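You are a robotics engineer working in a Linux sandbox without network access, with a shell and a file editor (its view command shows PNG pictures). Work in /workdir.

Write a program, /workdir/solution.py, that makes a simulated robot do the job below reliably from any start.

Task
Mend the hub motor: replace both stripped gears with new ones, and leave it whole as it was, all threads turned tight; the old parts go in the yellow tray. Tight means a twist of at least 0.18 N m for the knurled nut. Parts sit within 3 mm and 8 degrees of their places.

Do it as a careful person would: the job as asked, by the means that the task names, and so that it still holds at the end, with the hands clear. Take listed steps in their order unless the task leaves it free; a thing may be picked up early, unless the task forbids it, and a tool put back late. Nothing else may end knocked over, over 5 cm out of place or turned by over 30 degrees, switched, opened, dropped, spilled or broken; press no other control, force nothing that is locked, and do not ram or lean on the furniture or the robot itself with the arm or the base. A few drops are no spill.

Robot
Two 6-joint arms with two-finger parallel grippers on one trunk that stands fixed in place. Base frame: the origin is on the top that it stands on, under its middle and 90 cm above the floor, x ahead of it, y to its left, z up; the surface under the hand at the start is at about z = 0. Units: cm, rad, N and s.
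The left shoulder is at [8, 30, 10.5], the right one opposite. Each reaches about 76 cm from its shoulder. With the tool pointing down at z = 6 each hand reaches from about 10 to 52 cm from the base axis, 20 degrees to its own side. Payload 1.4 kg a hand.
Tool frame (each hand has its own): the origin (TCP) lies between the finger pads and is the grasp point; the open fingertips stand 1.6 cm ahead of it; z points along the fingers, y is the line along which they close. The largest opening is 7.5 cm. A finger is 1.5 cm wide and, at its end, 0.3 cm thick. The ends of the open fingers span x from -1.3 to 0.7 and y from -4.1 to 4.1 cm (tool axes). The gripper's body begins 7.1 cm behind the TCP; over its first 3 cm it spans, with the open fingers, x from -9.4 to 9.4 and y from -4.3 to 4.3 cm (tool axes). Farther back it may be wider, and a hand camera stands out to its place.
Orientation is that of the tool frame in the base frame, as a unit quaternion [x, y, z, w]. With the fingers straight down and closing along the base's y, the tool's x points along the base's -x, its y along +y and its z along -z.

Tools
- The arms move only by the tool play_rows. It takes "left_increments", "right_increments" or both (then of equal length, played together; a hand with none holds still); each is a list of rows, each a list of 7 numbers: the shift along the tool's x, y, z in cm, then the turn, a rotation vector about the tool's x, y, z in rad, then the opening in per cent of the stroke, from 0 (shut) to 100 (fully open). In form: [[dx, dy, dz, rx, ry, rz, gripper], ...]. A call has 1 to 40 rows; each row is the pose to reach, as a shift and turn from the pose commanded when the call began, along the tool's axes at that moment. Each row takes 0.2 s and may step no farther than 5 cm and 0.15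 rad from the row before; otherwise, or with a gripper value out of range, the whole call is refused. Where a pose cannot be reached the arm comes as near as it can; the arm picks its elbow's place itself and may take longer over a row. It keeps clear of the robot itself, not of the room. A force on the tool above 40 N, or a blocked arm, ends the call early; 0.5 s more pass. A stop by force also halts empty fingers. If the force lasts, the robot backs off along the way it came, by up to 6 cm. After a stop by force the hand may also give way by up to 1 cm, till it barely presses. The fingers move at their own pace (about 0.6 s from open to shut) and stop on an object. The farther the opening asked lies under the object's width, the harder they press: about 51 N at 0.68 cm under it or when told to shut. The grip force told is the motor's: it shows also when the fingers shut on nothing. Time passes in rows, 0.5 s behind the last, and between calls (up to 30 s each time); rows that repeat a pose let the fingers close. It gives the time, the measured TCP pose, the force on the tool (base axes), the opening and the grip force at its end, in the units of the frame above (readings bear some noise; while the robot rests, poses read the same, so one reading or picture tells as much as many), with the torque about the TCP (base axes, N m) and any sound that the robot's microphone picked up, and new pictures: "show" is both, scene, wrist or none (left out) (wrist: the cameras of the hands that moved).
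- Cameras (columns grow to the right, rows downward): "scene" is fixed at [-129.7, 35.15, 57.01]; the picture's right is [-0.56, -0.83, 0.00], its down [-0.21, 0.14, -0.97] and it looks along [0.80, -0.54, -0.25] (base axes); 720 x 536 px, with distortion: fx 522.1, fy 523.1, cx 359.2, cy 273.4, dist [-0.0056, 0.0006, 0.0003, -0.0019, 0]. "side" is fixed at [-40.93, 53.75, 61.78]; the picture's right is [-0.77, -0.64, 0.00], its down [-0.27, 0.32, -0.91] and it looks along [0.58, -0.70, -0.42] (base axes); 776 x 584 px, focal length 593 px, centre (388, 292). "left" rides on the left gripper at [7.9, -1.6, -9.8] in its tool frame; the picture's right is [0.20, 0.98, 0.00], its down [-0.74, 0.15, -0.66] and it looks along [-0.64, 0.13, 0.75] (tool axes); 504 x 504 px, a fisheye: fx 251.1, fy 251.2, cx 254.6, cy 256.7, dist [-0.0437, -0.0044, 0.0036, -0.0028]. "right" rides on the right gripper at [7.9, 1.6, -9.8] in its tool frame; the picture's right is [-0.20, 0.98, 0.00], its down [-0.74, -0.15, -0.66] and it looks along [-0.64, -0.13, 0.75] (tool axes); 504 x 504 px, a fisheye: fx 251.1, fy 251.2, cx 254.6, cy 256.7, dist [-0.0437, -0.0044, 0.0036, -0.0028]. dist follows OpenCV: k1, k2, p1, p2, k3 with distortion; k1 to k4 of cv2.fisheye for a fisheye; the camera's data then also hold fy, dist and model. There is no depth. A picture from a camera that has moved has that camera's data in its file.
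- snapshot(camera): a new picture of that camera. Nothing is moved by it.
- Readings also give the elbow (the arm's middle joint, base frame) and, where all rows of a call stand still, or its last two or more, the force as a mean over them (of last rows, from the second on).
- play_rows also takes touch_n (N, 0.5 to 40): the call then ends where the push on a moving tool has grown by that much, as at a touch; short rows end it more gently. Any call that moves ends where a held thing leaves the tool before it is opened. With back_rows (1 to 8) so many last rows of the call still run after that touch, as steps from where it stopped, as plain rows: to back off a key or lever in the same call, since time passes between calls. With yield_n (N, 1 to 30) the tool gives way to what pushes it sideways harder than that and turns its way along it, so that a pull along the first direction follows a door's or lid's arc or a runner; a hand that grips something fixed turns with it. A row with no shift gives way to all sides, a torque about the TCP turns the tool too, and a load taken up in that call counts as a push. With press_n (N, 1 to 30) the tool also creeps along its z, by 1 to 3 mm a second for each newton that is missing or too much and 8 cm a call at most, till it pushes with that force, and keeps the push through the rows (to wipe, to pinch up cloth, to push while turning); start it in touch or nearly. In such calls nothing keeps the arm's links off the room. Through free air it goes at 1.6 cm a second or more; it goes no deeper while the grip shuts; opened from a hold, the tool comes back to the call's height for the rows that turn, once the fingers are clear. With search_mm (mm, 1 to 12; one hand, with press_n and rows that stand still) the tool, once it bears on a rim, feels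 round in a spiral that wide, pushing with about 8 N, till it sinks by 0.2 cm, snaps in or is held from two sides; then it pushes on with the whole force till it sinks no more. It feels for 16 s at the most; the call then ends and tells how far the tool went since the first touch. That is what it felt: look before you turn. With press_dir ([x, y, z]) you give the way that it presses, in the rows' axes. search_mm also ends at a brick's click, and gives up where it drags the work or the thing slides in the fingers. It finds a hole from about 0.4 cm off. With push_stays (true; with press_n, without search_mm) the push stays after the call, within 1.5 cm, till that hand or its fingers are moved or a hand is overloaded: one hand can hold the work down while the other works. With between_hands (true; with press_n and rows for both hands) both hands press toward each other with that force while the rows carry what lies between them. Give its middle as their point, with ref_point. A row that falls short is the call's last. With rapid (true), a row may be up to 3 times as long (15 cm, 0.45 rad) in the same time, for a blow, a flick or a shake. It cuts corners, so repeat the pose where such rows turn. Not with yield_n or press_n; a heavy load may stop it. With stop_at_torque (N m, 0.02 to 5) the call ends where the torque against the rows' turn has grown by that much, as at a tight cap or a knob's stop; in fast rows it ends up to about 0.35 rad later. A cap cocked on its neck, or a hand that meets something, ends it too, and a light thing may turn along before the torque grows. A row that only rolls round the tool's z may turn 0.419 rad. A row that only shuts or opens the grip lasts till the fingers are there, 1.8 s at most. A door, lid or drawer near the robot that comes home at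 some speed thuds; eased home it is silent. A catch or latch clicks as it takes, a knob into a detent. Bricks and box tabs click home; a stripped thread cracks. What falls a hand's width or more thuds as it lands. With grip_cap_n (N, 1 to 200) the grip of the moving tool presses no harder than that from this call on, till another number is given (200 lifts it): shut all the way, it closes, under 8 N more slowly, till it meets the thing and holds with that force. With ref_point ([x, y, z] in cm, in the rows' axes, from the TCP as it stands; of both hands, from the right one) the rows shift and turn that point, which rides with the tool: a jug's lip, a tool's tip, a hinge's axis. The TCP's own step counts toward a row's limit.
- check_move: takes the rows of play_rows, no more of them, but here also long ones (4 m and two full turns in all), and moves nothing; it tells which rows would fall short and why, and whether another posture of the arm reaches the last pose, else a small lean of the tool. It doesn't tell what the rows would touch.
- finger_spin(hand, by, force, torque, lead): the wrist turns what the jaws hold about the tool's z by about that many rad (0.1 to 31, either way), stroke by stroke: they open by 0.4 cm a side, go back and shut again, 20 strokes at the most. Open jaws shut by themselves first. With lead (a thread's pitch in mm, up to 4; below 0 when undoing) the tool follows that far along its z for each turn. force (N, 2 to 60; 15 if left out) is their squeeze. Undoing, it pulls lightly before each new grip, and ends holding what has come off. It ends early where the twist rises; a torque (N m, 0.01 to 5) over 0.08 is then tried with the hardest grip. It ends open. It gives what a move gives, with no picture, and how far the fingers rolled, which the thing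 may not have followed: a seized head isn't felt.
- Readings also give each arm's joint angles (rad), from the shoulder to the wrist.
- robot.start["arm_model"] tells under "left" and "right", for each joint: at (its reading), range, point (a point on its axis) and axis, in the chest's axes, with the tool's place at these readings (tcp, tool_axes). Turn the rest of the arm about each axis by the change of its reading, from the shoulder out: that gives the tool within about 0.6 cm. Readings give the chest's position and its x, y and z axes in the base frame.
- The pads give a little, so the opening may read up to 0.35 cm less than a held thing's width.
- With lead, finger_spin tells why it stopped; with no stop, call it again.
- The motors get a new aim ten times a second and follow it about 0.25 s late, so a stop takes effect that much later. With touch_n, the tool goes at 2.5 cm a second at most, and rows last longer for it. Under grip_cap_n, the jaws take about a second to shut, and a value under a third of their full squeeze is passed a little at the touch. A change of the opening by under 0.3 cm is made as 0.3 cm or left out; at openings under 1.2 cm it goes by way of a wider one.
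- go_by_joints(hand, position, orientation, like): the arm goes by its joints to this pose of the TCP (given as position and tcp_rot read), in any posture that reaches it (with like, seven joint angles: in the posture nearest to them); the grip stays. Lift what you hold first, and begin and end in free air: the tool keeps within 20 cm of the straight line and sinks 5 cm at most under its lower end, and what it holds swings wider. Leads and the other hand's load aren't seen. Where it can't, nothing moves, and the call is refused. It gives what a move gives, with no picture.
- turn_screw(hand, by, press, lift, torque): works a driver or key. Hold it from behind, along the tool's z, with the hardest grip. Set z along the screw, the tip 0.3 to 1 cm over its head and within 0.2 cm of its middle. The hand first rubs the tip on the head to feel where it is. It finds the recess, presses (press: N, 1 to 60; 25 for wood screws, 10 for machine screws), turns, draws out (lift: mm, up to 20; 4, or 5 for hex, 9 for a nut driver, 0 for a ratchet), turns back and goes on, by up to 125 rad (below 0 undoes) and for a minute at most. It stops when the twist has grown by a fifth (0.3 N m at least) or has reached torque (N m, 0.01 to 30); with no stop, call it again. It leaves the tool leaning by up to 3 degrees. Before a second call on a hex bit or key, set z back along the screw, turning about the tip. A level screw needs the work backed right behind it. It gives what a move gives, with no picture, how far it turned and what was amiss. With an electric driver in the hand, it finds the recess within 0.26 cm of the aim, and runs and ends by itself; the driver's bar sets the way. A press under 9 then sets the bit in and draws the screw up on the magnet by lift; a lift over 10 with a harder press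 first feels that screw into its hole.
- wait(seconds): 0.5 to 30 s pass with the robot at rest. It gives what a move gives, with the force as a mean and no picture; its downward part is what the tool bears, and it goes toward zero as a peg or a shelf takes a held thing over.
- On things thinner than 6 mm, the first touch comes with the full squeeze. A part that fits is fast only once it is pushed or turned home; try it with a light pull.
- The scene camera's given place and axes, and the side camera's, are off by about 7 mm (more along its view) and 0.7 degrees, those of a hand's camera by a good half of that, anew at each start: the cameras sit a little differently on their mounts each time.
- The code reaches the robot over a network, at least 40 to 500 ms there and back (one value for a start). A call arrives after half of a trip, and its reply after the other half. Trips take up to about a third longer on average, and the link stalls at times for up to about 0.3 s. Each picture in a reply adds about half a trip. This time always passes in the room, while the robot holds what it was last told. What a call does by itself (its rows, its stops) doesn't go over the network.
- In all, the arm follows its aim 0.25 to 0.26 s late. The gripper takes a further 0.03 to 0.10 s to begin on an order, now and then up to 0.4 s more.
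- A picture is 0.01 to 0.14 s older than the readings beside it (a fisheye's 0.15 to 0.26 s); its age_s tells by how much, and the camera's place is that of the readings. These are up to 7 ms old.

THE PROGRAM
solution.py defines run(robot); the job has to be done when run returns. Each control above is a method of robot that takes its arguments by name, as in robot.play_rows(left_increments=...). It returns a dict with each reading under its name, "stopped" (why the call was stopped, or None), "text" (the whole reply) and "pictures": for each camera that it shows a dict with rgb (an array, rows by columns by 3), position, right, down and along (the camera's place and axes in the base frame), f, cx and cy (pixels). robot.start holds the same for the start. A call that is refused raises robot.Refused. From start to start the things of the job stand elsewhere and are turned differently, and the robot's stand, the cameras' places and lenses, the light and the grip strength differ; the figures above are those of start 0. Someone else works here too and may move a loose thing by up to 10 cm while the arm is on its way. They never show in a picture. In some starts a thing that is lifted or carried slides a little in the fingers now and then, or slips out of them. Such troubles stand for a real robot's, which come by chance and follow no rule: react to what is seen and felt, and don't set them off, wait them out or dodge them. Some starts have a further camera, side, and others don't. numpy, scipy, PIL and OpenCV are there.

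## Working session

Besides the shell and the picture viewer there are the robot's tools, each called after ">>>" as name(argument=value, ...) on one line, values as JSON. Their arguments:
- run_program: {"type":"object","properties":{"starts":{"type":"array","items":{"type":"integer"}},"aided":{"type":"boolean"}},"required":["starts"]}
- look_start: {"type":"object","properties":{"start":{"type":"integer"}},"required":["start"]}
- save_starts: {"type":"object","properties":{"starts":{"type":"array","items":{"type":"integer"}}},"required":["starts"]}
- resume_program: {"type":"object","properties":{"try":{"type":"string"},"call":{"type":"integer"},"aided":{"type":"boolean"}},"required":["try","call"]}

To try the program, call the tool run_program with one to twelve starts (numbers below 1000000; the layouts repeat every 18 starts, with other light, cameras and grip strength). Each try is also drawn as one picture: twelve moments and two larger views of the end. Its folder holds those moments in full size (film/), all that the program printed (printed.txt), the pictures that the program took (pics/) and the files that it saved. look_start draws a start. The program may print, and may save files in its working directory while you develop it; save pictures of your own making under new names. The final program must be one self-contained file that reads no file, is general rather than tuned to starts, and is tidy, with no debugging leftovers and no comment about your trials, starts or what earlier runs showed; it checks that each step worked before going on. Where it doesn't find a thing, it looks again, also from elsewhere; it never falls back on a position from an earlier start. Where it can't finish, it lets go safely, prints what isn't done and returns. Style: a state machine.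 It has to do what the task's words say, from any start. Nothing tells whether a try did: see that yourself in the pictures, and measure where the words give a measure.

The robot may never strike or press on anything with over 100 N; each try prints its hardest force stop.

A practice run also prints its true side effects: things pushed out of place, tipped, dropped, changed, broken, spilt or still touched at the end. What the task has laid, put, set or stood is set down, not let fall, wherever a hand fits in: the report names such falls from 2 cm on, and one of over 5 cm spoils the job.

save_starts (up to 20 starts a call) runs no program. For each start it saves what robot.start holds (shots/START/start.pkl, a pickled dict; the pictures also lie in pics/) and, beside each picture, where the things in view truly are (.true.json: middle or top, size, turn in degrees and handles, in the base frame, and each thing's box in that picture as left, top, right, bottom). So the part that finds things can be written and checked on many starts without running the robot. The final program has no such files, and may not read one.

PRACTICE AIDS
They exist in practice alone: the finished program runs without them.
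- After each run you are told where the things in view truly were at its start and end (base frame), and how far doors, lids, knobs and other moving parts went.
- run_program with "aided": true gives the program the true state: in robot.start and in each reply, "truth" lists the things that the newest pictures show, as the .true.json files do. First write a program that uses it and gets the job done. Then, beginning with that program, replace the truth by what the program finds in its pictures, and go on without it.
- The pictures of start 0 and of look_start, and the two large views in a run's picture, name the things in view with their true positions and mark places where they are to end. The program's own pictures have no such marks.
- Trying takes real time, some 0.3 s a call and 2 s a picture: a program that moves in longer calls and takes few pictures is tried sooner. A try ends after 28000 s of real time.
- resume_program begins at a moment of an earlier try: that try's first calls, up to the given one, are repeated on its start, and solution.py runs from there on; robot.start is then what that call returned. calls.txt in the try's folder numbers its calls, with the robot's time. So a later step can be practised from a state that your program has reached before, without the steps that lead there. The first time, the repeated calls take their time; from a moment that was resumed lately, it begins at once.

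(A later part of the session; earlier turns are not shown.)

```bash
cd /workdir/dev; cat src/d_chain.py src/e_hand.py src/f_calibrate.py
```

```text
# ---------------------------------------------------------------- the arm's kinematics

JOINTS = [0, 1, 3, 4, 5, 6]
LINK_WEIGHTS = np.array([0.0, 13.7, 9.8, 4.4, 3.9, 6.9])


class Chain:
    """Kinematics as the motors read them, and a fitted model of where the tool truly is."""

    # The errors: each joint's offset, sag and slack, the base's shift and lean, the tool's shift.
    SPREAD = np.r_[[0.03] * 6, [0.0, 0.002, 0.003, 0.005, 0.012, 0.02], [0.0005] * 6, [1.5] * 3, [0.02] * 3, [0.1] * 3]
    USUAL = np.r_[[0.0] * 6, [0.0, 0.001, 0.002, 0.004, 0.011, 0.012], [-0.0026] + [-0.0003] * 5, [0.0] * 9]

    def __init__(self, start, side):
        model = start["arm_model"][side]
        chest = Pose(start["chest position"], orthonormal(np.array(start["chest axes"], float).T))
        self.rest = np.array(model["at"])[JOINTS]
        self.limits = np.array(model["range"])[JOINTS]
        self.pivots = chest.out(np.array(model["point"])[JOINTS])
        self.axes = unit(np.array(model["axis"])[JOINTS]) @ chest.R.T
        self.tool = chest @ Pose(model["tcp"], orthonormal(np.array(model["tool_axes"], float).T))
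        self.errors = self.USUAL.copy()

    def forward(self, q):
        """The tool's pose, and the joints' axes and pivots."""
        frame, axes, pivots = Pose(np.zeros(3)), [], []
        for axis, pivot, angle in zip(self.axes, self.pivots, q - self.rest):
            axes.append(frame.R @ axis)
            pivots.append(frame.out(pivot))
            rotation = turn(axis * angle)
            frame = frame @ Pose(pivot - rotation @ pivot, rotation)
        return frame @ self.tool, np.array(axes), np.array(pivots)

    def read(self, q):
        return self.forward(q)[0]

    def jacobian(self, q):
        pose, axes, pivots = self.forward(q)
        return np.vstack([np.cross(axes, pose.p - pivots).T, axes.T])

    def gravity(self, q):
        """Rough torques of the links' weights on the joints, in N m."""
        pose, axes, pivots = self.forward(q)
        middles = np.array([pivots[1], pivots[1:3].mean(0), pivots[2:4].mean(0), pivots[4], pivots[5], pose.out([0, 0, -10])])
        levers = np.cross(middles - pivots[:, None], -UP)
        return (np.einsum("jlk,jk->jl", levers, axes) * np.triu(np.ones((6, 6)))) @ LINK_WEIGHTS / 100

    def true(self, q, play, errors=None):
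        """Where the tool truly is; play tells for each joint (-1 to 1) which way it moved last."""
        e = self.errors if errors is None else errors
        pose = self.read(q + e[:6] + e[6:12] * self.gravity(q) + e[12:18] * play) @ Pose(e[24:])
        lean = turn(e[21:24])
        return Pose(self.pivots[0] + e[18:21] + lean @ (pose.p - self.pivots[0]), lean @ pose.R)

    def solve(self, goal, q, model):
        """Joint angles near q for which model(q) is the goal; at a joint's end the place wins over the turn."""
        low, high = self.limits[:, 0] + 0.012, self.limits[:, 1] - 0.012
        weight = np.repeat([1.0, 2.0], 3)
        for _ in range(30):
            jacobian, miss = self.jacobian(q) * weight[:, None], model(q).way_to(goal) * weight
            step = np.linalg.solve(jacobian.T @ jacobian + 1e-4 * np.eye(6), jacobian.T @ miss)
            jacobian *= ~((q <= low) & (step < 0) | (q >= high) & (step > 0))
            step = np.linalg.solve(jacobian.T @ jacobian + 1e-4 * np.eye(6), jacobian.T @ miss)
            q = np.clip(q + step * min(1, 0.4 / (np.abs(step).max() + 1e-9)), low, high)
            if np.abs(step).max() < 2e-4:
                break
        return q


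# ---------------------------------------------------------------- the hand

STROKE = 7.5
POINTING_DOWN = np.diag([-1.0, 1.0, -1.0])
FRICTION = np.array([0.003, 0.005, 0.004, 0.004, 0.003, 0.005])


class Hand:
    """The left hand. Its poses are true ones: the readings, corrected by the chain's model and the last picture."""

    def __init__(self, robot):
        self.robot = robot
        self.chain = Chain(robot.start, "left")
        self.q = np.array(robot.start["left_joint angles"])[JOINTS]
        self.play = np.zeros(6)
        self._note(robot.start)
        self.told_mount = self.mount = self.read.inverse() @ View(robot.start["pictures"]["left"]).told
        self.fix = np.zeros(6)
        self.map = None
        self.order = self.q
        self.opening = STROKE
        self.in_step = False

    def _note(self, reply):
        q = np.array(reply["left_joint angles"])[JOINTS]
        self.read = Pose(reply["left_position"], Rotation.from_quat(reply["left_tcp_rot"]).as_matrix())
        miss = np.r_[self.read.p - self.chain.read(q).p, 0, 0, 0]
        q = q + 0.5 * np.linalg.lstsq(self.chain.jacobian(q), miss, rcond=1e-3)[0]
        self._track(q)
        self.width, self.squeeze = reply["left_width"], reply["left_grasp_force"]
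        self.force, self.torque = np.array(reply["left_force"]), np.array(reply["left_ft_torque"])
        self.stopped = reply.get("stopped")

    def _track(self, q):
        self.play = np.clip(self.play + (q - self.q) / 0.0026, -1, 1)
        self.q = q

    def pose_at(self, q):
        return self.chain.true(q, self.play).moved(self.fix[:3], self.fix[3:])

    @property
    def pose(self):
        return self.pose_at(self.q)

    @property
    def aim(self):
        """The pose that the standing order asks for."""
        return self.pose_at(self.order)

    @property
    def slack(self):
        """How far the order lies beyond the tool."""
        return self.aim.p - self.pose.p

    @property
    def shoulder(self):
        return self.chain.pivots[0]

    def stance(self, point, lean=0.0, roll=0.0):
        """A pose that points down, leaning outward; at no roll the camera is on the shoulder's side."""
        facing = turn_z(bearing(np.asarray(point) - self.shoulder))
        return Pose(point, facing @ turn([0, -lean, 0]) @ turn_z(roll) @ POINTING_DOWN)

    def roll_of(self, pose):
        return wrap(bearing(-pose.R[:, 0]) - bearing(pose.p - self.shoulder))

    def joints_near(self, goal):
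        """The joint angles that come nearest to a pose."""
        first = np.array([-bearing(goal.p - self.shoulder), 0.3, 1.4, 1.2, 1.57, 0.0])
        return self.chain.solve(goal, first, self.pose_at)

    def reaches(self, *goals):
        """Whether the tool can take these poses with the elbow still bent."""
        for goal in goals:
            q = self.joints_near(goal)
            miss = self.pose_at(q).way_to(goal)
            if norm(miss[:3]) > 0.05 or norm(miss[3:]) > 0.2 * DEG or q[2] < 0.55:
                return False
        return True

    def least_leaning(self, point, roll=0.0):
        """The stance at a point that leans no more than it has to."""
        for lean in np.arange(0, 60, 3) * DEG:
            if self.reaches(self.stance(point + 1.5 * UP, lean, roll)):
                return self.stance(point, lean, roll)
        raise Setback("a place is out of reach")

    def play_orders(self, orders, opening=None, **options):
        """Plays a list of joint angles as rows; a stop is a setback."""
        self.opening = self.opening if opening is None else float(np.clip(opening, 0, STROKE))
        for first in range(0, len(orders), 40):
            part, origin = orders[first:first + 40], self.chain.read(self.order)
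            ways = [origin.inverse() @ self.chain.read(q) for q in part]
            rows = [[*way.p.tolist(), *turn_vector(way.R).tolist(), 100 * self.opening / STROKE] for way in ways]
            reply = self.robot.play_rows(left_increments=rows, **options)
            if not reply["stopped"]:
                for q in part:
                    self._track(np.clip(self.q, q - FRICTION, q + FRICTION))
            self._note(reply)
            self.order = part[-1]
            dev.motion(self, reply)  # dev
            if self.stopped or any("out of reach" in key for key in reply):
                self.order, self.in_step = self.q, False
                raise Setback(f"the arm stopped short ({self.stopped or 'out of reach'})")

    def path(self, goals, pace, twist):
        """Joint angles along straight lines through the goals; a row is at most pace (cm) and twist (rad) long."""
        q, here, orders = self.order, self.aim, []
        for goal in goals:
            way = here.way_to(goal)
            count = max(1, int(np.ceil(max(norm(way[:3]) / pace, norm(way[3:]) / twist))))
            for k in range(1, count + 1):
                q = self.chain.solve(here.towards(goal, k / count), q, self.pose_at)
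                orders.append(q)
            here = goal
            if norm(self.pose_at(q).p - goal.p) > 0.3:
                raise Setback("a pose is out of reach")
        return orders

    def move(self, *goals, pace=2.5, rest=1):
        orders = self.path(goals, pace, min(0.13, 0.2 * pace))
        self.play_orders(orders + orders[-1:] * rest)

    def spin(self, *goals):
        """Rolls the hand briskly through goals that lie close together."""
        orders = self.path(goals, 1, 0.3)
        self.play_orders(orders + orders[-1:], rapid=True)

    def creep(self, *goals, pace=0.15):
        """Goes from goal to goal, making up for the slack that the joints' friction leaves each time."""
        for goal in goals:
            self.move(goal.moved(self.slack), pace=pace)

    def resume(self):
        """Gives the arm a known order again after a stop. The hand has to be in free air."""
        if not self.in_step:
            pose, like = self.chain.read(self.q), np.insert(self.q, 2, 0.0)
            self.order, self.in_step = self.q, True
            self._note(self.robot.go_by_joints(hand="left", position=pose.p.tolist(), like=like.tolist(),
                                               orientation=Rotation.from_matrix(pose.R).as_quat().tolist()))

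    def grip(self, opening, cap=200):
        self.play_orders([self.order] * (6 if cap < 200 else 2), opening, grip_cap_n=cap)

    def look(self):
        """A new picture; where the map knows the surroundings, it also corrects the hand's pose."""
        view = View(self.robot.snapshot(camera="left")["pictures"]["left"])
        view.q = self.chain.solve(view.told @ self.told_mount.inverse(), self.q, self.chain.read)
        view.play, view.width = self.play, self.width
        view.pose = self.chain.true(view.q, self.play) @ self.mount
        view.agreed = 0
        if self.map:
            view.hidden = gripper_shadow(view, self.mount)
            before = view.pose  # dev
            view.agreed = self.map.locate(view, (0.06, 0.002))
            dev.note("look", view.agreed, before.way_to(view.pose) * [10, 10, 10, 57, 57, 57])  # dev
            self.fix = self.chain.true(self.q, self.play).way_to(view.pose @ self.mount.inverse())
        view.tool = view.pose @ self.mount.inverse()
        dev.view(view)  # dev
        return view


# ---------------------------------------------------------------- calibration

# A finger's outline as the camera sees it, in tool axes, y counted outward from the pad.
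FINGER = np.array([[-3.26, 0.12, -1.69], [-1.81, 0.02, -0.06], [-0.49, 0.02, 1.40], [0.68, 0.02, 1.36],
                   [0.61, 0.28, 1.26], [0.64, 0.74, -1.39], [0.65, 1.53, -3.32]])
FINGER_ROOT = np.array([[-5.0, 0.0, -5.0], [-5.0, 0.0, -8.0], [0.9, 0.0, -7.2], [0.7, 2.3, -7.2], [0.7, 2.3, -5.0]])
TIP = 1.45


def finger_outline(width):
    """Points on the outlines of both fingers, and the directions along and out of them."""
    points, along, outward = [], [], []
    for side in (-1, 1):
        corners = (FINGER + [0, width / 2, 0]) * [1, side, 1]
        for k, count in enumerate((8, 4, 3, 1, 8, 8)):
            edge = corners[k + 1] - corners[k]
            points += [corners[k] + edge * (n + 1) / (count + 1) for n in range(count)]
            along += [unit(edge)] * count
            outward += [[0.8, 0, 0.6] if k == 3 else [0, side * np.sign(k - 3), 0]] * count
    return np.array(points), np.array(along), np.array(outward, float)


def gripper_shadow(view, mount, margin=3):
    """The pixels that the gripper covers."""
    shadow = np.zeros(view.rgb.shape[:2], np.uint8)
    for side in (-1, 1):
        corners = (np.r_[FINGER, FINGER_ROOT] + [0, view.width / 2, 0]) * [1, side, 1]
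        for piece in (corners[1:6], corners[[0, 1, 5, 6]], corners[[0, 6, 7, 8, 9, 10, 11]]):
            cv2.fillConvexPoly(shadow, cv2.convexHull(view.pixels(mount.into(piece)).round().astype(np.int32)), 1)
    for body in ([[x, y, z] for x in (-6, 0.6) for y in (-4.3, 0, 4.3) for z in (-7.2, -9.8)],
                 [[x, y, z] for x in (-7, -2) for y in (-3, 3) for z in (-10, -20)]):
        cv2.fillConvexPoly(shadow, cv2.convexHull(view.pixels(mount.into(body)).round().astype(np.int32)), 1)
    return cv2.dilate(shadow, np.ones((2 * margin + 1,) * 2, np.uint8)) > 0


def mount_by_fingers(views, mount):
    """Shifts and rolls the camera's mount till the open fingers show where they are."""
    bright = np.percentile([view.rgb.max(2) for view in views], 75, axis=0)
    image = cv2.GaussianBlur(np.log(bright + 10).astype(np.float32), (0, 0), 1.5)
    view, steps = views[0], np.arange(-1.8, 1.81, 0.1)
    points, _, outward = finger_outline(view.width)
    shifts = np.stack(np.meshgrid(steps, steps, steps[::2]), -1).reshape(-1, 1, 3)
    outside, inside = (view.colours(view.pixels(mount.into(points + k * outward) - shifts), image) for k in (0.12, -0.12))
    mount = mount.moved(mount.R @ shifts[(outside - inside).mean(1).argmax(), 0])

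    def outline(x, view):
        points, along, outward = finger_outline(view.width)
        moved = mount.moved(x[:3], [0, 0, x[3]])
        return moved.into(points), along @ moved.R, outward @ moved.R, np.ones(len(points), bool), -np.ones(len(points))

    x, share, _ = fit_outline(views, outline, [0.5, 0.5, 0.5, 0.01], (4, 3, 2, 1.5))
    if share < 0.5:
        raise Setback("the fingers' outline was not found")
    return mount.moved(x[:3], [0, 0, x[3]])


def fit_chain(chain, views, mount):
    """Fits the chain's errors to the views' poses, and the mount's turn about the fingertips; gives the mount."""
    tips = Pose([0.3, 0.0, 1.0])
    spread = np.r_[chain.SPREAD, 0.007, 0.007]

    def parts(x):
        e = x * spread
        return chain.USUAL + e[:-2], tips.moved(0, [*e[-2:], 0]) @ tips.inverse() @ mount

    def residuals(x):
        errors, moved = parts(x)
        return np.ravel([(chain.true(view.q, view.play, errors) @ moved).way_to(view.pose) / np.repeat([0.025, 0.001], 3)
                         for view in views])

    x = gauss_newton(residuals, gauss_newton(residuals, 0 * spread, 3), 3, 3)
    dev.note("chain rms", residuals(x).reshape(-1, 6).std(0), "errors", np.degrees(parts(x)[0][:6]), "mount", (x * spread)[24:])  # dev
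    if residuals(x).std() > 3:
        raise Setback("the pictures do not agree with the arm's readings")
    chain.errors, mount = parts(x)
    return mount


COVER_FACE = 5.42     # radius of the cover's flat top
NUT_OVER_FACE = 2.9   # height of the nut's middle over it
FACE_HEIGHT = 9.2     # rough height of it over the bench


def blobs(mask, least):
    """The pixels (column, row) of each patch of the mask, largest first."""
    count, labels, stats, _ = cv2.connectedComponentsWithStats(mask.astype(np.uint8))
    return [np.argwhere(labels == k)[:, ::-1] for k in sorted(range(1, count), key=lambda k: -stats[k, 4])
            if stats[k, 4] >= least]


def fit_face(views, guess, spread, reaches):
    """Fits the rim of the cover's flat top: gives its shift, lean and growth, and the share of it that was seen."""
    angles = np.arange(60) * np.pi / 30

    def outline(x, view):
        axes = view.pose.R.T @ turn([x[3], x[4], 0])
        outward = heading(angles) @ axes.T
        points = view.pose.into(guess + x[:3]) + outward * COVER_FACE * (1 + x[5])
        return points, heading(angles + np.pi / 2) @ axes.T, outward, np.ones(60, bool), np.ones(60)

    return fit_outline(views, outline, spread, reaches)


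def spot_motor(view):
    """The middle of the cover's top, found as a wide pale disc under a red nut; None if there is none."""
    r, g, b = np.moveaxis(cv2.GaussianBlur(view.rgb, (0, 0), 1).astype(float), 2, 0)
    best, most = None, 36
    for patch in blobs((r > 1.9 * np.maximum(g, b)) & (r > 50), 120)[:8]:
        for height in (-1.5, 0, 1.5):
            nut = view.on_level(patch.mean(0), FACE_HEIGHT + NUT_OVER_FACE + height)
            area = len(patch) * (norm(nut - view.pose.p) / view.focal[0]) ** 2
            if 4 < area < 13:
                x, _, count = fit_face([view], nut - NUT_OVER_FACE * UP, [0.5, 0.5, 0.5, 0.04, 0.04, 0.001], (10, 7, 4, 3, 2))
                dev.note("motor?", nut, area, count, x[:3])  # dev
                if count > most and norm(x[:3]) < 3.5:
                    best, most = nut - NUT_OVER_FACE * UP + x[:3], count
    return best


def find_motor(hand):
    for swing in (-40, -15, -60, 15, 45, -30):
        hand.move(hand.stance(at_height(hand.shoulder + 32 * heading(swing * DEG), 22), 22 * DEG, 10 * DEG))
        face = spot_motor(hand.look())
        if face is not None:
            return face
    raise GiveUp("the motor was not found")


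def calibrate(hand, face):
    """Looks at the motor from all round and corrects the hand's readings by it; gives the cover's top and the views."""
    tour = [((0, 0, 19), 14, -45), ((0, 0, 17.5), 11, 20), ((0, 0, 18.5), 12, 85), ((-4, -8, 17.5), 13, 40),
            ((-8, 4, 18), 6, 30), ((-9, 12, 13), 0, 55), ((2, 16, 12), 0, -25), ((-5, 26, 12), 0, -45),
            ((-3, 32, 14), 5, 30), ((-4, 24, 14), 0, 5), ((-6, 15, 17), 25, -10), ((-5, 8, 17), 8, -20)]
    views = []
    for (x, y, z), lean, roll in tour:
        hand.move(hand.stance([face[0] + x, face[1] + y, z], lean * DEG, roll * DEG), rest=2)
        views.append(hand.look())
    mount = mount_by_fingers(views, hand.mount)
    for view in views:
        view.hidden = gripper_shadow(view, mount)
    room = FeatureMap(views)
    for view in views[1], views[0], views[2], views[4]:
        guess = spot_motor(view)
        if guess is not None:
            x, share, _ = fit_face(views, guess, [1, 1, 1, 0.03, 0.03, 0.01], (12, 8, 5, 3, 2, 2))
            dev.note("face", guess + x[:3], np.degrees(x[3:5]), x[5], share, "map", len(room.points), room.support)  # dev
            if share > 0.6:
                break
    else:
        raise Setback("the motor's cover could not be measured")
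    face = guess + x[:3]
    room.reframe(views, face, turn([x[3], x[4], 0]).T, 1 / (1 + x[5]))
    for view in views:
        view.hidden = np.zeros_like(view.hidden)
    firm = [view for view, support in zip(views, room.support) if support >= 30]
    if len(firm) < 8:
        raise Setback("too few of the pictures can be placed")
    for _ in range(2):
        mount = fit_chain(hand.chain, firm, mount_by_fingers(views, mount))
    for view in views:
        view.hidden = gripper_shadow(view, mount)
        if view not in firm:
            view.pose = hand.chain.true(view.q, view.play) @ mount
    hand.mount, hand.map = mount, room
    return face, views
```

```bash
cd /workdir/dev; cat src/g_shapes.py src/h_seeing.py
```

```text
# ---------------------------------------------------------------- the parts' shapes

ALWAYS, NEAR, FAR = 0, 1, -1
PIN_CIRCLE, PIN_TOP, AXLE_TOP = 3.0, 7.9, 12.9
PLANET_TEETH, RING_TEETH = 14, 38
RED, BLUE, PALE = (200, 35, 30), (20, 70, 150), (235, 232, 222)
YELLOW, BROWN = (225, 180, 50), (165, 110, 55)


def log_colour(rgb):
    return np.log(np.maximum(rgb, 0) + 15.0)


def tint_error(rgb, colour):
    """How far colours lie from the given one, whatever their brightness; up to 1 counts as alike."""
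    seen, wanted = (c - c.mean(-1, keepdims=True) for c in (log_colour(rgb), log_colour(colour)))
    along = (seen - wanted) @ unit(wanted)
    across = norm(seen - wanted - along[..., None] * unit(wanted))
    return np.hypot(along / (0.22 + 0.4 * norm(wanted)), across / (0.15 + 0.15 * norm(wanted)))


def circle(radius, z, side=ALWAYS, sign=0, middle=(0, 0, 0), hollow=False):
    """Edge points, each as a row: place, direction along, direction out of the material, side, sign.

    side tells whether an edge counts always, or only where its wall faces the camera (NEAR) or not (FAR);
    sign is 1 where the material is brighter than what lies beside it, and 0 where it may be either.
    """
    count = int(np.clip(14 * radius + 8, 10, 60))
    angles = np.arange(count) * 2 * np.pi / count
    return np.c_[np.add(middle, radius * heading(angles) + z * UP), heading(angles + np.pi / 2),
                 heading(angles) * (-1 if hollow else 1), np.tile([side, sign], (count, 1))]


def rectangle(half_x, half_y, z, side):
    """Edge points on the sides of a rectangle."""
    rows = []
    for angle, (ahead, beside) in zip(np.arange(4) * np.pi / 2, [(half_x, half_y), (half_y, half_x)] * 2):
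        outward, along = turn_z(angle).T[:2]
        rows += [[*(ahead * outward + share * beside * along + z * UP), *along, *outward, side, 1]
                 for share in np.linspace(-0.85, 0.85, 12)]
    return np.array(rows)


def flanks(count, root, tip, z, side, sign=1):
    """Edge points on the flanks of teeth; root and tip are each a radius and half the tooth's width there."""
    rows = []
    for angle in np.arange(count) * 2 * np.pi / count:
        for hand in (-1, 1):
            start, end = (turn_z(angle) @ [radius, hand * half, z] for radius, half in (root, tip))
            along = unit(end - start)
            outward = np.cross(UP, along) * hand * np.sign(tip[0] - root[0])
            rows += [[*(start + share * (end - start)), *along, *outward, side, sign] for share in (0.4, 0.7)]
    return np.array(rows)


class Shape:
    """A thing as a stack of drums (radius, bottom, top) about its z axis, and the edges by which it is seen.

    period is the turn after which it looks the same (None: any turn); skin holds points all over its outside.
    """

    def __init__(self, drums, edges, period=None):
        self.drums, self.edges, self.period = np.array(drums, float), np.vstack(edges), period
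        self.hub, self.shoulder, self.top = self.drums[-1]
        self.skin = np.vstack([self.edges] + [circle(radius, z) for radius, bottom, top in self.drums
                                              for z in np.linspace(bottom, top, int(top - bottom) + 2)])[:, :3]
        self.radius, self.height = norm(self.skin[:, :2]).max(), self.skin[:, 2].max()

    def image(self, view):
        """The picture in which its edges are sought."""
        return view.rgb.astype(np.float32)

    def hides(self, points, eye):
        """Which points (in the part's frame) lie behind it for the eye."""
        way = eye - points
        hidden = np.zeros(len(points), bool)
        nearest = -(points[:, :2] * way[:, :2]).sum(1) / ((way[:, :2] ** 2).sum(1) + 1e-9)
        for radius, bottom, top in self.drums:
            ends = np.sort((np.array([bottom + 0.03, top - 0.03]) - points[:, 2:]) / (way[:, 2:] + 1e-9), 1)
            share = np.clip(nearest, np.maximum(ends[:, 0], 0), ends[:, 1])
            hidden |= (ends[:, 1] > 0) & (norm((points + share[:, None] * way)[:, :2]) < radius - 0.05)
        return hidden

    def outline(self, pose, view, screens=()):
        """The part's edges for fit_outline; screens are (shape, pose) of things that may stand before it."""
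        points, along, outward, (side, sign) = self.edges[:, :3], self.edges[:, 3:6], self.edges[:, 6:9], self.edges[:, 9:].T
        eye = pose.into(view.pose.p)
        facing = (outward * unit(eye - points)).sum(1)
        counts = np.select([side == NEAR, side == FAR], [facing > 0.15, facing < 0.05], True) & ~self.hides(points, eye)
        counts &= (eye[2] > points[:, 2]) | (facing > 0)
        for shape, place in screens:
            counts &= ~shape.hides(place.into(pose.out(points)), place.into(view.pose.p))
        seen = view.pose.inverse() @ pose
        return seen.out(points), along @ seen.R.T, outward @ seen.R.T, counts, sign

    def fit(self, views, pose, spread, reaches=(4, 3, 2, 1.5), axes=None, screens=()):
        """The pose that fits the pictures, and the share of the edges found. spread: shifts and turns in the axes."""
        axes = np.eye(3) if axes is None else axes
        grip = Pose([0, 0, (self.shoulder + self.height) / 2])

        def placed(x):
            return (pose @ grip).moved(axes @ x[:3], axes @ x[3:]) @ grip.inverse()

        x, share, count = fit_outline(views, lambda x, view: self.outline(placed(x), view, screens), spread, reaches,
                                      [self.image(view) for view in views])
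        return placed(x), share if count >= 12 else 0.0


class YellowShape(Shape):
    """A thing that is seen by the border of its colour alone."""

    def image(self, view):
        return np.float32(100 * np.clip(2 - tint_error(view.rgb, YELLOW), 0, 1.2))


PINS = PIN_CIRCLE * heading(np.arange(3) * 2 * np.pi / 3)
NUT = Shape([(1.45, 0, 1.06)], [circle(1.45, 1.06), circle(1.45, 0, NEAR), circle(0.6, 1.06, hollow=True)])
SPACER = Shape([(1.17, 0, 1.0)], [circle(1.15, 1.0), circle(1.17, 0, NEAR), circle(0.65, 1.0, hollow=True)])
COVER = Shape([(5.8, 0, 1.6), (COVER_FACE, 1.6, 2.4), (1.82, 2.4, 3.6)],
              [circle(COVER_FACE, 2.4), circle(5.8, 0, NEAR), circle(1.82, 3.62), circle(0.65, 3.62, hollow=True)])
RETAINER = Shape([(3.9, 0, 0.3), (1.22, 0.3, 1.3)],
                 [circle(3.9, 0.3, FAR), circle(3.9, 0, NEAR), circle(1.22, 1.3), circle(1.22, 0.3, NEAR),
                  circle(0.65, 1.3, hollow=True)] + [circle(0.42, 0.3, middle=pin, hollow=True) for pin in PINS],
                 2 * np.pi / 3)
GEAR, OLD_GEAR = (Shape([(1.45, 0, 1.0), (1.0, 1.0, 2.0)],
                        [circle(1.0, 2.0), circle(0.4, 2.0, sign=1, hollow=True),
                         flanks(PLANET_TEETH, (1.45, 0.22), (1.95, 0.07), 1.0, FAR, sign)],
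                        2 * np.pi / PLANET_TEETH) for sign in (1, 0))
AXLE = Shape([(0.62, 6.4, AXLE_TOP)], [circle(0.6, z) for z in np.arange(7, AXLE_TOP, 0.4)])
RIM = Shape([(6.2, 1.6, 5.4)], [circle(5.8, 6.8, FAR), circle(5.1, 6.8, hollow=True)])
SHELL = Shape(RIM.drums, [RIM.edges, flanks(RING_TEETH, (5.05, 0.22), (4.5, 0.08), 6.4, ALWAYS)], 2 * np.pi / RING_TEETH)
HUBS = Shape([(0.7, 6.4, AXLE_TOP)], [circle(radius, 7.4, middle=pin, hollow=hollow) for pin in PINS
                                  for radius, hollow in ((1.0, False), (0.4, True))], 2 * np.pi / 3)
TRAY_FLOOR = (5.9, 4.4)     # half its length and width
TRAY = YellowShape([(4.5, 0, 0.4)], [rectangle(6.5, 5.0, 3.0, FAR), rectangle(6.5, 5.0, 0, NEAR)], np.pi)


# ---------------------------------------------------------------- finding things

HELD_FAST = 1e-4    # the spread of what a fit must not change
CELL = 0.25         # size of a cell in a plan of the bench


def colour_error(shape, pose, views, colour, screens=()):
    """The tint_error that three quarters of the thing's top keep under, as the views show it."""
    points = pose.out(circle(0.75 * shape.hub, shape.top)[:, :3])
    errors = np.concatenate([tint_error(view.colours(view.project(points)), colour)[in_sight(view, points, screens)]
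                             for view in views])
    return np.percentile(errors, 75) if len(errors) else np.inf


def in_sight(view, points, screens=()):
    seen = view.shows(view.project(points))
    for shape, place in screens:
        seen &= ~shape.hides(place.into(points), place.into(view.pose.p))
    return seen


def plan_grid(centre, half):
    steps = np.arange(-half, half, CELL)
    return np.stack(np.meshgrid(centre[0] + steps, centre[1] + steps, [centre[2]], indexing="ij"), -1)[:, :, 0]


def from_above(view, grid):
    """The view's colours on a level grid, and the cells that it shows from near enough and steeply enough."""
    uv, way = view.project(grid), view.pose.p - grid
    return view.colours(uv), view.shows(uv) & (norm(way) < 50) & (way[..., 2] > 0.4 * norm(way))


def ring_mean(values, shown, inner, outer):
    """For each cell, the mean of the shown values in a ring round it, and the share of the ring that is shown."""
    off = np.hypot(*np.mgrid[-int(outer / CELL):int(outer / CELL) + 1, -int(outer / CELL):int(outer / CELL) + 1]) * CELL
    ring = ((off >= inner) & (off <= outer)).astype(np.float32)
    total, share = (cv2.filter2D(np.float32(a), -1, ring / ring.sum(), borderType=cv2.BORDER_CONSTANT)
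                    for a in (values * shown, shown))
    return total / np.maximum(share, 0.05), share


def likely_places(shape, colour, views, grids):
    """The places, best first, where a patch of the thing's size and colour stands out in the views.

    grids: pairs of a level grid and a mask of the cells where the thing's middle may be.
    """
    peaks = []
    for grid, allowed in grids:
        total, count = np.zeros((2, *allowed.shape))
        for view in views:
            rgb, shown = from_above(view, grid)
            unlike = np.minimum(norm(log_colour(rgb) - log_colour(colour)), 1.3) + (tint_error(rgb, colour) > 1.2)
            within, seen = ring_mean(unlike, shown, 0.3 * shape.radius, 0.75 * shape.radius)
            around, _ = ring_mean(np.minimum(unlike, 1.3), shown, 1.1 * shape.radius, 1.1 * shape.radius + 1)
            total += (around - within) * (seen > 0.6)
            count += seen > 0.6
        score = total / (count + 0.5) * allowed
        best = (score == cv2.dilate(score, np.ones((9, 9)))) & (score > 0.08)
        peaks += zip(score[best], grid[best])
    places = []
    for _, place in sorted(peaks, key=lambda peak: -peak[0]):
        if all(norm((place - other)[:2]) > 1.2 * shape.radius for other in places):
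            places.append(place)
    return places


def fit_anyhow(shape, views, middle, screens):
    """Fits a thing whose middle is about known: upright first, then leaning. Gives pose, share and the views used."""
    rim = circle(0.8 * shape.radius, 0)[:, :3] + middle
    views = sorted((view for view in views if in_sight(view, rim, screens).mean() > 0.5),
                   key=lambda view: norm(view.pose.p - middle))[:4]
    best, most = None, 0
    if len(views) < 2:
        return best, most, views
    yaws = np.arange(0, shape.period or 1e-3, 0.4 if shape is TRAY else 0.15)
    spread = [0.4, 0.4, 0.5, *[HELD_FAST if shape is TRAY else 0.08] * 2, 0.1 if shape.period else HELD_FAST]
    reaches = (12, 7, 4, 3, 2) if shape.radius > 5 else (7, 4, 3, 2)
    for leans in [np.zeros(3)], 0.55 * heading(np.arange(6) * np.pi / 3):
        for lean, yaw in itertools.product(leans, yaws):
            guess = Pose(middle, turn(lean) @ turn_z(yaw)) @ Pose(-shape.height / 2 * UP)
            pose, share = shape.fit(views, guess, spread, reaches, screens=screens)
            if share > most:
                best, most = pose, share
        if most > 0.7 or shape is TRAY:
            break
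    return (*shape.fit(views, best, spread, screens=screens), views) if best else (best, most, views)


def plain_cells(views, grid):
    """The cells of a level grid where the views show a bare, even top; specks do not count."""
    plain, count = np.zeros((2, *grid.shape[:2]))
    for view in views:
        rgb, shown = from_above(view, grid)
        image = log_colour(cv2.medianBlur(np.float32(rgb), 5))
        change = norm(cv2.morphologyEx(image, cv2.MORPH_GRADIENT, np.ones((3, 3))))
        plain += shown & (change < 0.13)
        count += shown
    _, labels, stats, _ = cv2.connectedComponentsWithStats(np.uint8(plain <= 0.6 * count))
    return (labels == 0) | (stats[labels, cv2.CC_STAT_AREA] * CELL ** 2 < 4)
```

```bash
cd /workdir/dev; cat src/i_room.py src/j_parts.py; cat devtools.py full.py
```

```text
# ---------------------------------------------------------------- the room round the hand

BOARD = 1.2         # height of the work board over the bench
ARM_FOOT = 6.5      # radius of the arm's foot
PAD = np.array([0.1, 0.0, 0.9])     # the point between the pads that a part's axis goes through
# A finger from its root to its tip: z, x of its back, its thickness.
FINGER_PROFILE = np.array([[-5.0, -5.0, 2.3], [-3.3, -4.1, 1.55], [-1.5, -3.2, 0.78], [TIP, -0.45, 0.3]])
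BODY_POINTS = np.array([[x, y, z] for x in (-9.4, 9.4) for y in (-4.3, -2, 0, 2, 4.3) for z in (-7.1, -11.5)]
                       + [[-9.0, 0.0, -20.0]])


def box_distance(*beyond):
    """Distance from a box, given how far points lie beyond it along each axis; negative inside."""
    beyond = np.stack(beyond, -1)
    return norm(np.maximum(beyond, 0)) + np.minimum(beyond.max(-1), 0)


def gripper_distance(points, opening):
    """Distance of points, in tool axes, from the fingers, the gripper's body and the wrist."""
    x, y, z = points[:, 0], np.abs(points[:, 1]), points[:, 2]
    back, thick = (np.interp(z, FINGER_PROFILE[:, 0], FINGER_PROFILE[:, k]) for k in (1, 2))
    fingers = box_distance(np.maximum(back - x, x - 0.7), np.maximum(opening / 2 - y, y - opening / 2 - thick), z - TIP)
    body = box_distance(np.abs(x) - 9.4, y - 4.3, np.abs(z + 9.3) - 2.2)
    wrist = box_distance(np.hypot(x + 4.4, y) - 4.5, z + 11.5)
    return np.minimum(fingers, np.minimum(body, wrist))


class Thing:
    """Something that stands in the room or is held; pose is None while it is not known where it is."""

    def __init__(self, name, shape, colour=None, pose=None):
        self.name, self.shape, self.colour, self.pose = name, shape, colour, pose
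        self.lost_at = None

    def lose(self, place):
        self.pose, self.lost_at = None, place


class Wall:
    """The upright sheet behind the motor, as the plane that most of the map's points near it lie on."""

    def __init__(self, feature_map, motor):
        points = feature_map.points[np.trace(feature_map.covariance, axis1=1, axis2=2) < 1]
        away = norm((points - motor)[:, :2])
        points = points[(points[:, 2] > motor[2] + 4) & (away > 8) & (away < 35)]
        self.frame, on_it = None, points[:0]
        for a, b, c in np.random.default_rng(0).choice(points, (300, 3)) if len(points) > 30 else ():
            normal = unit(np.cross(b - a, c - a))
            near = points[np.abs((points - a) @ normal) < 0.5]
            if abs(normal[2]) < 0.5 and norm(normal) > 0.5 and len(near) > max(len(on_it), 25):
                on_it = near
        if len(on_it):
            middle = on_it.mean(0)
            normal = np.linalg.svd(on_it - middle, full_matrices=False)[2][2]
            normal *= np.sign((motor - middle) @ normal)
            along = unit(np.cross(UP, normal))
            self.frame = Pose(middle, np.stack([along, np.cross(normal, along), normal], 1))
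            self.ends = np.percentile(self.frame.into(on_it)[:, 0], [0, 100]) + [-4, 4]

    def distance(self, points):
        """How far points lie before the wall or beside it; negative behind it."""
        if self.frame is None:
            return np.full(points.shape[:-1], 99.0)
        local = self.frame.into(points)
        return box_distance(np.abs(local[..., 0] - self.ends.mean()) - np.ptp(self.ends) / 2, local[..., 2])


class Room:
    """What is known to stand near the motor; finds free ways, free spots and lost things."""

    def __init__(self, hand, views, foot):
        self.hand, self.foot, self.bench = hand, foot, foot[2]
        self.wall = Wall(hand.map, foot)
        self.things = []
        self.grid = plan_grid(at_height(hand.shoulder + [20, 0, 0], self.bench), 45)
        self.bare = cv2.distanceTransform(plain_cells(views, self.grid).astype(np.uint8), cv2.DIST_L2, 5) * CELL

    def others(self, thing):
        return [(other.shape, other.pose) for other in self.things if other is not thing and other.pose]

    def obstacles(self, thing):
        return np.vstack([pose.out(shape.skin) for shape, pose in self.others(thing)])

    def clearance(self, obstacles, tool, opening, load=None):
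        """The least gap between the hand, with its load (shape, pose in the hand) if any, and all else."""
        local = tool.into(obstacles[norm(obstacles - tool.p) < 18])
        body = tool.out(BODY_POINTS)
        gaps = [gripper_distance(local, opening), self.wall.distance(body), body[:, 2] - self.bench - BOARD,
                norm((body - self.hand.shoulder)[:, :2]) - ARM_FOOT]
        if load:
            shape, hold = load
            near = hold.into(local)
            gaps += [box_distance(norm(near[:, :2]) - shape.radius, np.abs(near[:, 2] - shape.height / 2) - shape.height / 2),
                     self.wall.distance((tool @ hold).out(shape.skin))]
        return np.concatenate(gaps).min()

    def travel(self, goal, opening=None, thing=None, hold=None):
        """Swings the hand, with the thing that it holds if any, to the goal by the lowest way that is clear."""
        hand, load = self.hand, (thing.shape, hold) if hold else None
        obstacles = self.obstacles(thing if hold else None)
        lowest = np.vstack([[0, 0, TIP], *([hold.out(thing.shape.skin)] if hold else [])])
        widths = {hand.width, hand.width if opening is None else opening}

        def gap(tool):
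            return min(tool.out(lowest)[:, 2].min() - self.bench - BOARD,
                       *(self.clearance(obstacles, tool, width, load) for width in widths))

        ends = [(end, gap(end)) for end in (hand.aim, goal)]
        last, best, most = hand.joints_near(goal), None, -np.inf
        for height, inward in sorted(itertools.product((0, 9, 12, 15, 18, 21), (0, 5, 12, 30)), key=lambda way: way[0] + way[1] ** 0.7):
            vias = [self._drawn_in(end, inward).raised(max(0, self.bench + height - end.p[2])) for end, _ in ends]
            orders = self._swing([hand.order, *map(hand.joints_near, vias), last])
            tools = [hand.pose_at(q) for q in orders]
            spare = min(gap(tool) - min(2.0, *(there - 0.2 + 0.15 * norm(tool.p - end.p) for end, there in ends))
                        for tool in tools)
            if spare > most:
                best, most = orders, spare
            if spare >= 0:
                break
        dev.note("travel", height, inward, most, [there for _, there in ends])  # dev
        if most < -0.8:
            raise Setback("no clear way was found")
        hand.play_orders(best, opening)

    def _drawn_in(self, tool, way):
        """The tool's pose drawn toward the shoulder, but not too near to it."""
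        inward = at_height(self.hand.shoulder - tool.p, 0)
        return tool.moved(np.clip(norm(inward) - 26, 0, way) * unit(inward))

    def _swing(self, stops):
        """Orders along straight lines in joint space, with a short rest at each stop."""
        orders = []
        for a, b in zip(stops, stops[1:]):
            way = self.hand.pose_at(a).way_to(self.hand.pose_at(b))
            count = int(np.ceil(max(norm(way[:3]) / 2.2, np.abs(b - a).sum() / 0.14) - 0.02))
            orders += [*np.linspace(a, b, count + 1)[1:], b] if count else []
        return orders or stops[-1:]

    def free_spot(self, thing):
        """A bare spot on the bench before the arm, with room for the thing and for the hand round it."""
        radius, near = thing.shape.radius, at_height(self.hand.shoulder + [26, 4, 0], self.bench)
        room = np.min([self.bare, self.wall.distance(self.grid) - 4, norm(self.grid - self.foot) - 18], 0) - radius
        for shape, pose in self.others(thing):
            room = np.minimum(room, norm((self.grid - pose.p)[..., :2]) - shape.radius - radius)
        reach = norm((self.grid - self.hand.shoulder)[..., :2])
        score = np.minimum(room, 5) - 0.12 * norm(self.grid - near) - np.maximum(np.abs(reach - 30) - 5, 0)
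        best = np.unravel_index(np.where(room > 1.5, score, -np.inf).argmax(), score.shape)
        if room[best] <= 1.5:
            raise Setback(f"there is no free spot for the {thing.name}")
        return self.grid[best]

    def spot(self, thing, views):
        """The thing's pose as the views show it, or None."""
        shape, others, motor = thing.shape, self.others(thing), self.foot
        grids = []
        for level in 0, BOARD, 6.6, 7.6, 9.4, 11.4:
            on_motor = level > BOARD
            grid = plan_grid(motor + (level + shape.height / 2) * UP, 9 if on_motor else 55)
            off_axis, reach = (norm((grid - point)[..., :2]) for point in (motor, self.hand.shoulder))
            grids.append((grid, ((off_axis < 6.5) == on_motor) & (reach > 12) & (reach < 66) & (self.wall.distance(grid) > 1)))
        places = [place for place in likely_places(shape, thing.colour, views, grids)
                  if not any(other is shape and norm(pose.into(place) - other.height / 2 * UP) < 2 for other, pose in others)]
        best, most = None, 0.56
        for place in places[:4]:
            pose, share, used = fit_anyhow(shape, views, place, others)
            dev.note("spot", thing.name, place, pose and pose.p, pose and pose.tilt / DEG, share, pose and colour_error(shape, pose, used, thing.colour, others))  # dev
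            if share > most and colour_error(shape, pose, used, thing.colour, others) < 1.4:
                best, most = pose if pose.tilt > 5 * DEG else Pose(pose.p, turn_z(pose.yaw)), share
            if most > 0.68:
                break
        return best


# ---------------------------------------------------------------- the parts, and how to hold them

GEAR_SEAT = 5.4     # height of a gear's underside on its pin
THREAD_TOP = 12.35  # height of the nut's underside where it meets the thread
PITCH = 0.175
MOST_ROLL = 100 * DEG


class Part(Thing):
    """A part of the motor. seat is its place in the shell's frame; it is threaded on up to entry above that."""

    def __init__(self, name, shape, colour, grip, squeeze, seat=None, entry=None):
        super().__init__(name, shape, colour)
        self.grip, self.squeeze, self.seat, self.entry = grip, squeeze, seat, entry
        self.opening = 2 * shape.hub + 1.2
        self.bad_grasps = []

    def grasp(self, facing, lean):
        """The tool's pose, in the part's frame, that holds it by its hub."""
        axes = turn_z(facing) @ turn([0, -lean, 0]) @ POINTING_DOWN
        return Pose(self.grip * UP - axes @ PAD, axes)


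def gear_seat(pin):
    """A gear's place on a pin, turned so that it meshes with the ring."""
    angle = bearing(PINS[pin])
    ring_tooth = wrap(-angle * RING_TEETH / (2 * np.pi), 1)
    return Pose(PINS[pin] + GEAR_SEAT * UP, turn_z(angle + GEAR.period * (0.5 + ring_tooth)))


def way_out(pose, motor):
    """The poses through which a part is lifted till it is clear of the axle, of its pin or of the bench."""
    place = motor.into(pose.p)
    if norm(place[:2]) < 0.8:
        return [pose.raised(max(AXLE_TOP + 1.1 - place[2], 0.5))]
    if norm(place[:2]) < 5:
        clear = pose.raised(max(PIN_TOP + 1.2 - place[2], 1.5))
        return [clear, clear.moved(2 * unit(at_height(pose.p - motor.p, 0)) + 0.6 * UP)]
    return [pose.raised(4.5)]


def best_grasp(room, part, motor, seat=None, seat_roll=0.0):
    """The grasp with the most room for the hand where the part is and, if given, at its seat."""
    hand, obstacles = room.hand, room.obstacles(part)
    steps = 4 * PLANET_TEETH if part.shape in (GEAR, OLD_GEAR) else 48
    facings = np.arange(steps) * 2 * np.pi / steps

    def worth(pose, grasp, wanted_roll):
        tool = pose @ grasp
        roll = hand.roll_of(tool)
        if abs(roll) > MOST_ROLL + 5 * DEG:
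            return -np.inf
        gap = min(room.clearance(obstacles, tool, width) for width in (2 * part.shape.hub, part.opening))
        return min(2 * gap, 0.5 + gap, 1.3 + 0.2 * gap, 2) - 0.3 * (roll - wanted_roll) ** 2 if gap > -0.2 else -np.inf

    @functools.cache
    def in_reach(pose, facing, lean):
        grasp = part.grasp(facings[facing], lean)
        return hand.reaches(way_out(pose, motor)[-1].raised(0.5) @ grasp, pose @ grasp)

    options = []
    for lean in np.array([0, 4, 8, 12, 16, 21, 27, -6, -12]) * DEG:
        here = [worth(part.pose, part.grasp(facing, lean), 0) - 3 * abs(lean)
                - sum(np.exp(-(wrap(facing - bad) / 0.3) ** 2) for bad in part.bad_grasps) for facing in facings]
        if seat is None:
            options += [(here[i], lean, i, None) for i in range(steps)]
            continue
        there = [worth(seat, part.grasp(facing, lean), seat_roll) for facing in facings]
        stride = round(steps * (part.shape.period or 0) / (2 * np.pi)) or 1
        keep_yaw = 0 if part.shape in (GEAR, NUT) else 3
        options += [(here[i] + there[j] - keep_yaw * abs(wrap(facings[i] - facings[j])), lean, i, j)
                    for i in range(steps) for j in range(i % stride, steps, stride)]
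    for score, lean, i, j in sorted((option for option in options if option[0] > -np.inf), key=lambda option: -option[0]):
        if (seat is None or in_reach(seat, j, lean)) and in_reach(part.pose, i, lean):
            dev.note("grasp", part.name, score, "lean", lean / DEG, "rolls", hand.roll_of(part.pose @ part.grasp(facings[i], lean)) / DEG, seat and hand.roll_of(seat @ part.grasp(facings[j], lean)) / DEG)  # dev
            return part.grasp(facings[i], lean), 0.0 if seat is None else facings[j] - facings[i]
    raise Setback(f"there is no way to hold the {part.name}")
import pickle, os, copy, time
np.set_printoptions(suppress=True, precision=2, linewidth=220)
class Dev:
    def __init__(s): s.calls=0; s.f=None; s.views=[]; s.t=0; s.truth=None; s.quiet=False; s.keep={}
    def note(s,*a):
        if s.quiet: return print(*a)
        if s.f is None: s.f=open('dev.txt','a')
        print(f'[{s.calls} {s.t:.0f}s]',*[round(float(x),3) if isinstance(x,(float,np.floating)) else x for x in a],file=s.f,flush=True)
    def motion(s,h,r):
        e=h.aim.way_to(h.pose)
        extra={k:v for k,v in r.items() if not k.startswith(('left_','right_','chest','left joints','right joints')) and k not in ('stopped','text','time_s','pictures','truth')}
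        s.note('  at',h.pose.p,'lag',e[:3]*10,np.degrees(e[3:]).round(1),'F',h.force,'Tz',h.torque[2],'w',h.width,h.squeeze,h.stopped or '',extra or '')
    def view(s,v):
        v.number=len(s.views); v.call=s.calls; v.truth=s.truth; s.views.append(v); s.note('  view',v.number)
    def pack(s,o):
        return pickle.dumps(o)
    def dump(s):
        with open('views.pkl','wb') as f: pickle.dump([flat(v) for v in s.views],f)
        with open('keep.pkl','wb') as f: pickle.dump(flat(s.keep),f)
    def checkpoint(s,job,name=''):
        with open(f'state_{s.calls}.pkl','wb') as f: pickle.dump(flat(job),f)
        s.note('CHECKPOINT',s.calls,name)
    def state(s,job,state):
        s.note('STATE',state.__name__,job.part.name if job.part else '', job.steps[0][1] if job.steps else '')
        if state.__name__=='choose' and job.room: s.checkpoint(job)
    def restore(s,path,robot):
        s.calls=int(path.split('_')[-1][:-4]); return unflat(pickle.load(open(path,'rb')),robot)
def flat(o,memo=None):
    memo={} if memo is None else memo
    if isinstance(o,Recorder): return {'__robot':1}
    if isinstance(o,Shape): return {'__shape':next(k for k,v in globals().items() if v is o and k.isupper())}
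    if isinstance(o,(Thing,Hand)):
        if id(o) not in memo: memo[id(o)]={'__class':type(o).__name__}; memo[id(o)]['d']=flat(o.__dict__,memo)
        return memo[id(o)]
    if isinstance(o,dict): return {k:flat(v,memo) for k,v in o.items()}
    if isinstance(o,(list,tuple)): return type(o)(flat(v,memo) for v in o)
    if callable(o) and hasattr(o,'__self__'): return {'__method':o.__name__}
    if type(o).__name__ in globals() and hasattr(o,'__dict__'): return {'__class':type(o).__name__,'d':flat(o.__dict__,memo)}
    return o
def unflat(o,robot=None,memo=None):
    memo={} if memo is None else memo
    if isinstance(o,dict):
        if '__robot' in o: return robot
        if '__shape' in o: return globals()[o['__shape']]
        if id(o) in memo: return memo[id(o)]
        if '__class' in o:
            x=memo[id(o)]=object.__new__(globals()[o['__class']]); x.__dict__.update(unflat(o['d'],robot,memo)); return x
        return {k:unflat(v,robot,memo) for k,v in o.items()}
    if isinstance(o,(list,tuple)): return type(o)(unflat(v,robot,memo) for v in o)
    return o
class Recorder:
    def __init__(s,robot): s._r=robot; s.start=robot.start; s.Refused=robot.Refused
    def __getattr__(s,name):
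        f=getattr(s._r,name)
        def call(**k):
            r=f(**k); dev.calls+=1; dev.t=r.get('time_s',dev.t)
            if r.get('truth'): dev.truth=r['truth']
            return r
        return call
def truth_of(name,truth=None):
    t=truth or dev.truth or []
    if isinstance(t,dict): t=t.get('things',[])
    return [{k:v for k,v in x.items() if k not in('box','name')} for x in t if name in x['name']]
dev=Dev()
import traceback
RESUME=None
def run(robot):
    robot=Recorder(robot)
    try:
        job=dev.restore(RESUME,robot) if RESUME else Job(robot)
        job.run()
    except Exception:
        dev.note('CRASH',traceback.format_exc()); print(traceback.format_exc()[-600:])
    finally:
        dev.dump()
```

```bash
cd /workdir/dev; cat log.sh; ls /workdir; cat entry.py; cat lib.py; d=$(ls -d /workdir/*/027_start4 /workdir/027_start4 2>/dev/null | head -1); echo $d; grep -n "STATE mount spacer" $d/dev.txt
```

```text
#!/bin/bash
# log.sh run [from-call [to-call]] : the dev log without motions
awk -v a=${2:-0} -v b=${3:-99999} '{n=substr($1,2)+0} n>=a&&n<=b' /workdir/runs/$1/dev.txt | grep -vE "\]   at |\]   view|\] look |CHECKPOINT|STATE (choose|step_done)|motor\?" | sed -E 's/ +/ /g; s/\[ /[/g; s/np.float64//g' | cut -c1-190
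dev
pics
runs
shots
solution.py
start0
import sys,glob,re,numpy as np
np.set_printoptions(suppress=True,precision=1,linewidth=220,sign='+',floatmode='fixed')
for d in sys.argv[1:]:
    L=open(f'/workdir/runs/{d}/dev.txt').read().splitlines(); print(d)
    ats=[(i,np.array(re.search(r'at \[([^\]]*)\]',l)[1].split(),float),np.array(re.search(r'lag \[([^\]]*)\]',l)[1].split(),float)) for i,l in enumerate(L) if '  at [' in l]
    for i,l in enumerate(L):
        if 'entry miss' in l:
            m=np.array(re.search(r'miss \[([^\]]*)\]',l)[1].split(),float); k=max(n for n,a in enumerate(ats) if a[0]<i); t=ats[k][1]*10-m
            name=[x for x in L[:i] if 'STATE mount' in x][-1].split()[4]
            print(f'{name:8}',' '.join(f'{(a[1]*10-t)}lag{a[2]}'.replace(' ','') for a in ats[k-3:k+2]))
import glob,pickle,time,os
_here='/workdir/dev/src/'
for _f in sorted(glob.glob(_here+'*.py')): exec(compile(open(_f).read(),_f,'exec'))
np.set_printoptions(suppress=True,precision=3,linewidth=200)
from PIL import Image
def save(im,name='m'): Image.fromarray(np.ascontiguousarray(im)).save(f'/workdir/pics/{name}.png')
def grid(ims,cols):
    h=max(i.shape[0] for i in ims); w=max(i.shape[1] for i in ims); rows=(len(ims)+cols-1)//cols
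    W=np.zeros((h*rows,w*cols,3),np.uint8)
    for k,i in enumerate(ims): W[(k//cols)*h:(k//cols)*h+i.shape[0],(k%cols)*w:(k%cols)*w+i.shape[1]]=i
    return W
def overlay(view,uv,s=4,box=None,col=(0,255,0),centre=None,text=None):
    uv=np.asarray(uv).reshape(-1,2)
    im=cv2.resize(view.rgb,None,fx=s,fy=s,interpolation=cv2.INTER_CUBIC)
    for u in (uv+.5)*s-.5: cv2.circle(im,(int(round(u[0])),int(round(u[1]))),1,col,-1)
    if box:
        c=(uv.min(0)+uv.max(0))/2*s if centre is None else np.array(centre)*s
        im=cv2.getRectSubPix(im,(box,box),(float(c[0]),float(c[1])))
    im=np.ascontiguousarray(im[::-1,::-1])
    if text: cv2.putText(im,str(text),(4,16),0,.5,(255,255,0),1)
    return im
exec(compile(open('/workdir/dev/devtools.py').read(),'devtools','exec')); dev.quiet=True
def rundir(run): return run if '/' in run else f'/workdir/runs/{run}' if os.path.isdir(f'/workdir/runs/{run}') else sorted(glob.glob(f'/workdir/runs/{run}*'))[-1]
def load_views(run): return unflat(pickle.load(open(rundir(run)+'/views.pkl','rb')))
def load_state(run,n=None):
    fs=sorted(glob.glob(rundir(run)+'/state_*.pkl'),key=lambda f:int(f.split('_')[-1][:-4]))
    return unflat(pickle.load(open(fs[-1] if n is None else rundir(run)+f'/state_{n}.pkl','rb')))
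def rect(v,c,half,step,R=np.eye(3)):
    g=np.arange(half,-half,-step); X,Y=np.meshgrid(g,g,indexing='ij'); G=np.stack([X,Y,0*X],-1)@R.T+c
    return v.colours(v.project(G)).clip(0,255).astype(np.uint8)
def circle_fit(V,c,r,z,arc=None,reach=(3,2,2,1.5),sign=0,n=48,sp=(.1,.1,.2,.15)):
    a=np.arange(n)*2*np.pi/n
    def ol(x,v):
        cc=np.array([c[0]+x[0],c[1]+x[1],z+x[2]]); h=heading(a); ok=np.ones(n,bool)
        near=h@unit(at_height(v.pose.p-cc,0))
        if arc=='near': ok=near>.2
        if arc=='far': ok=near<-.0
        return v.pose.into(cc+h*(r+x[3])),heading(a+np.pi/2)@v.pose.R,h@v.pose.R,ok,np.full(n,sign)
    x,s,k=fit_outline(V,ol,sp,reach)
    return np.array([c[0]+x[0],c[1]+x[1],z+x[2],r+x[3]]),s
def show(v,shape,pose,s=5,box=400,screens=(),text=None):
    p,_,_,ok,_=shape.outline(pose,v,screens); uv=v.pixels(p); ok=ok&v.shows(uv)
    return overlay(v,uv[ok],s,box,centre=v.project(pose.out([0,0,shape.height/2+(3.7 if shape is SHELL else 0)])),text=text)
def tilt(P): return np.degrees(np.arccos(np.clip(P.R[2,2],-1,1)))
def yaw(P): return np.degrees(bearing(P.R[:,0]))
/workdir/runs/027_start4
690:[339 714s] STATE mount spacer mount
```

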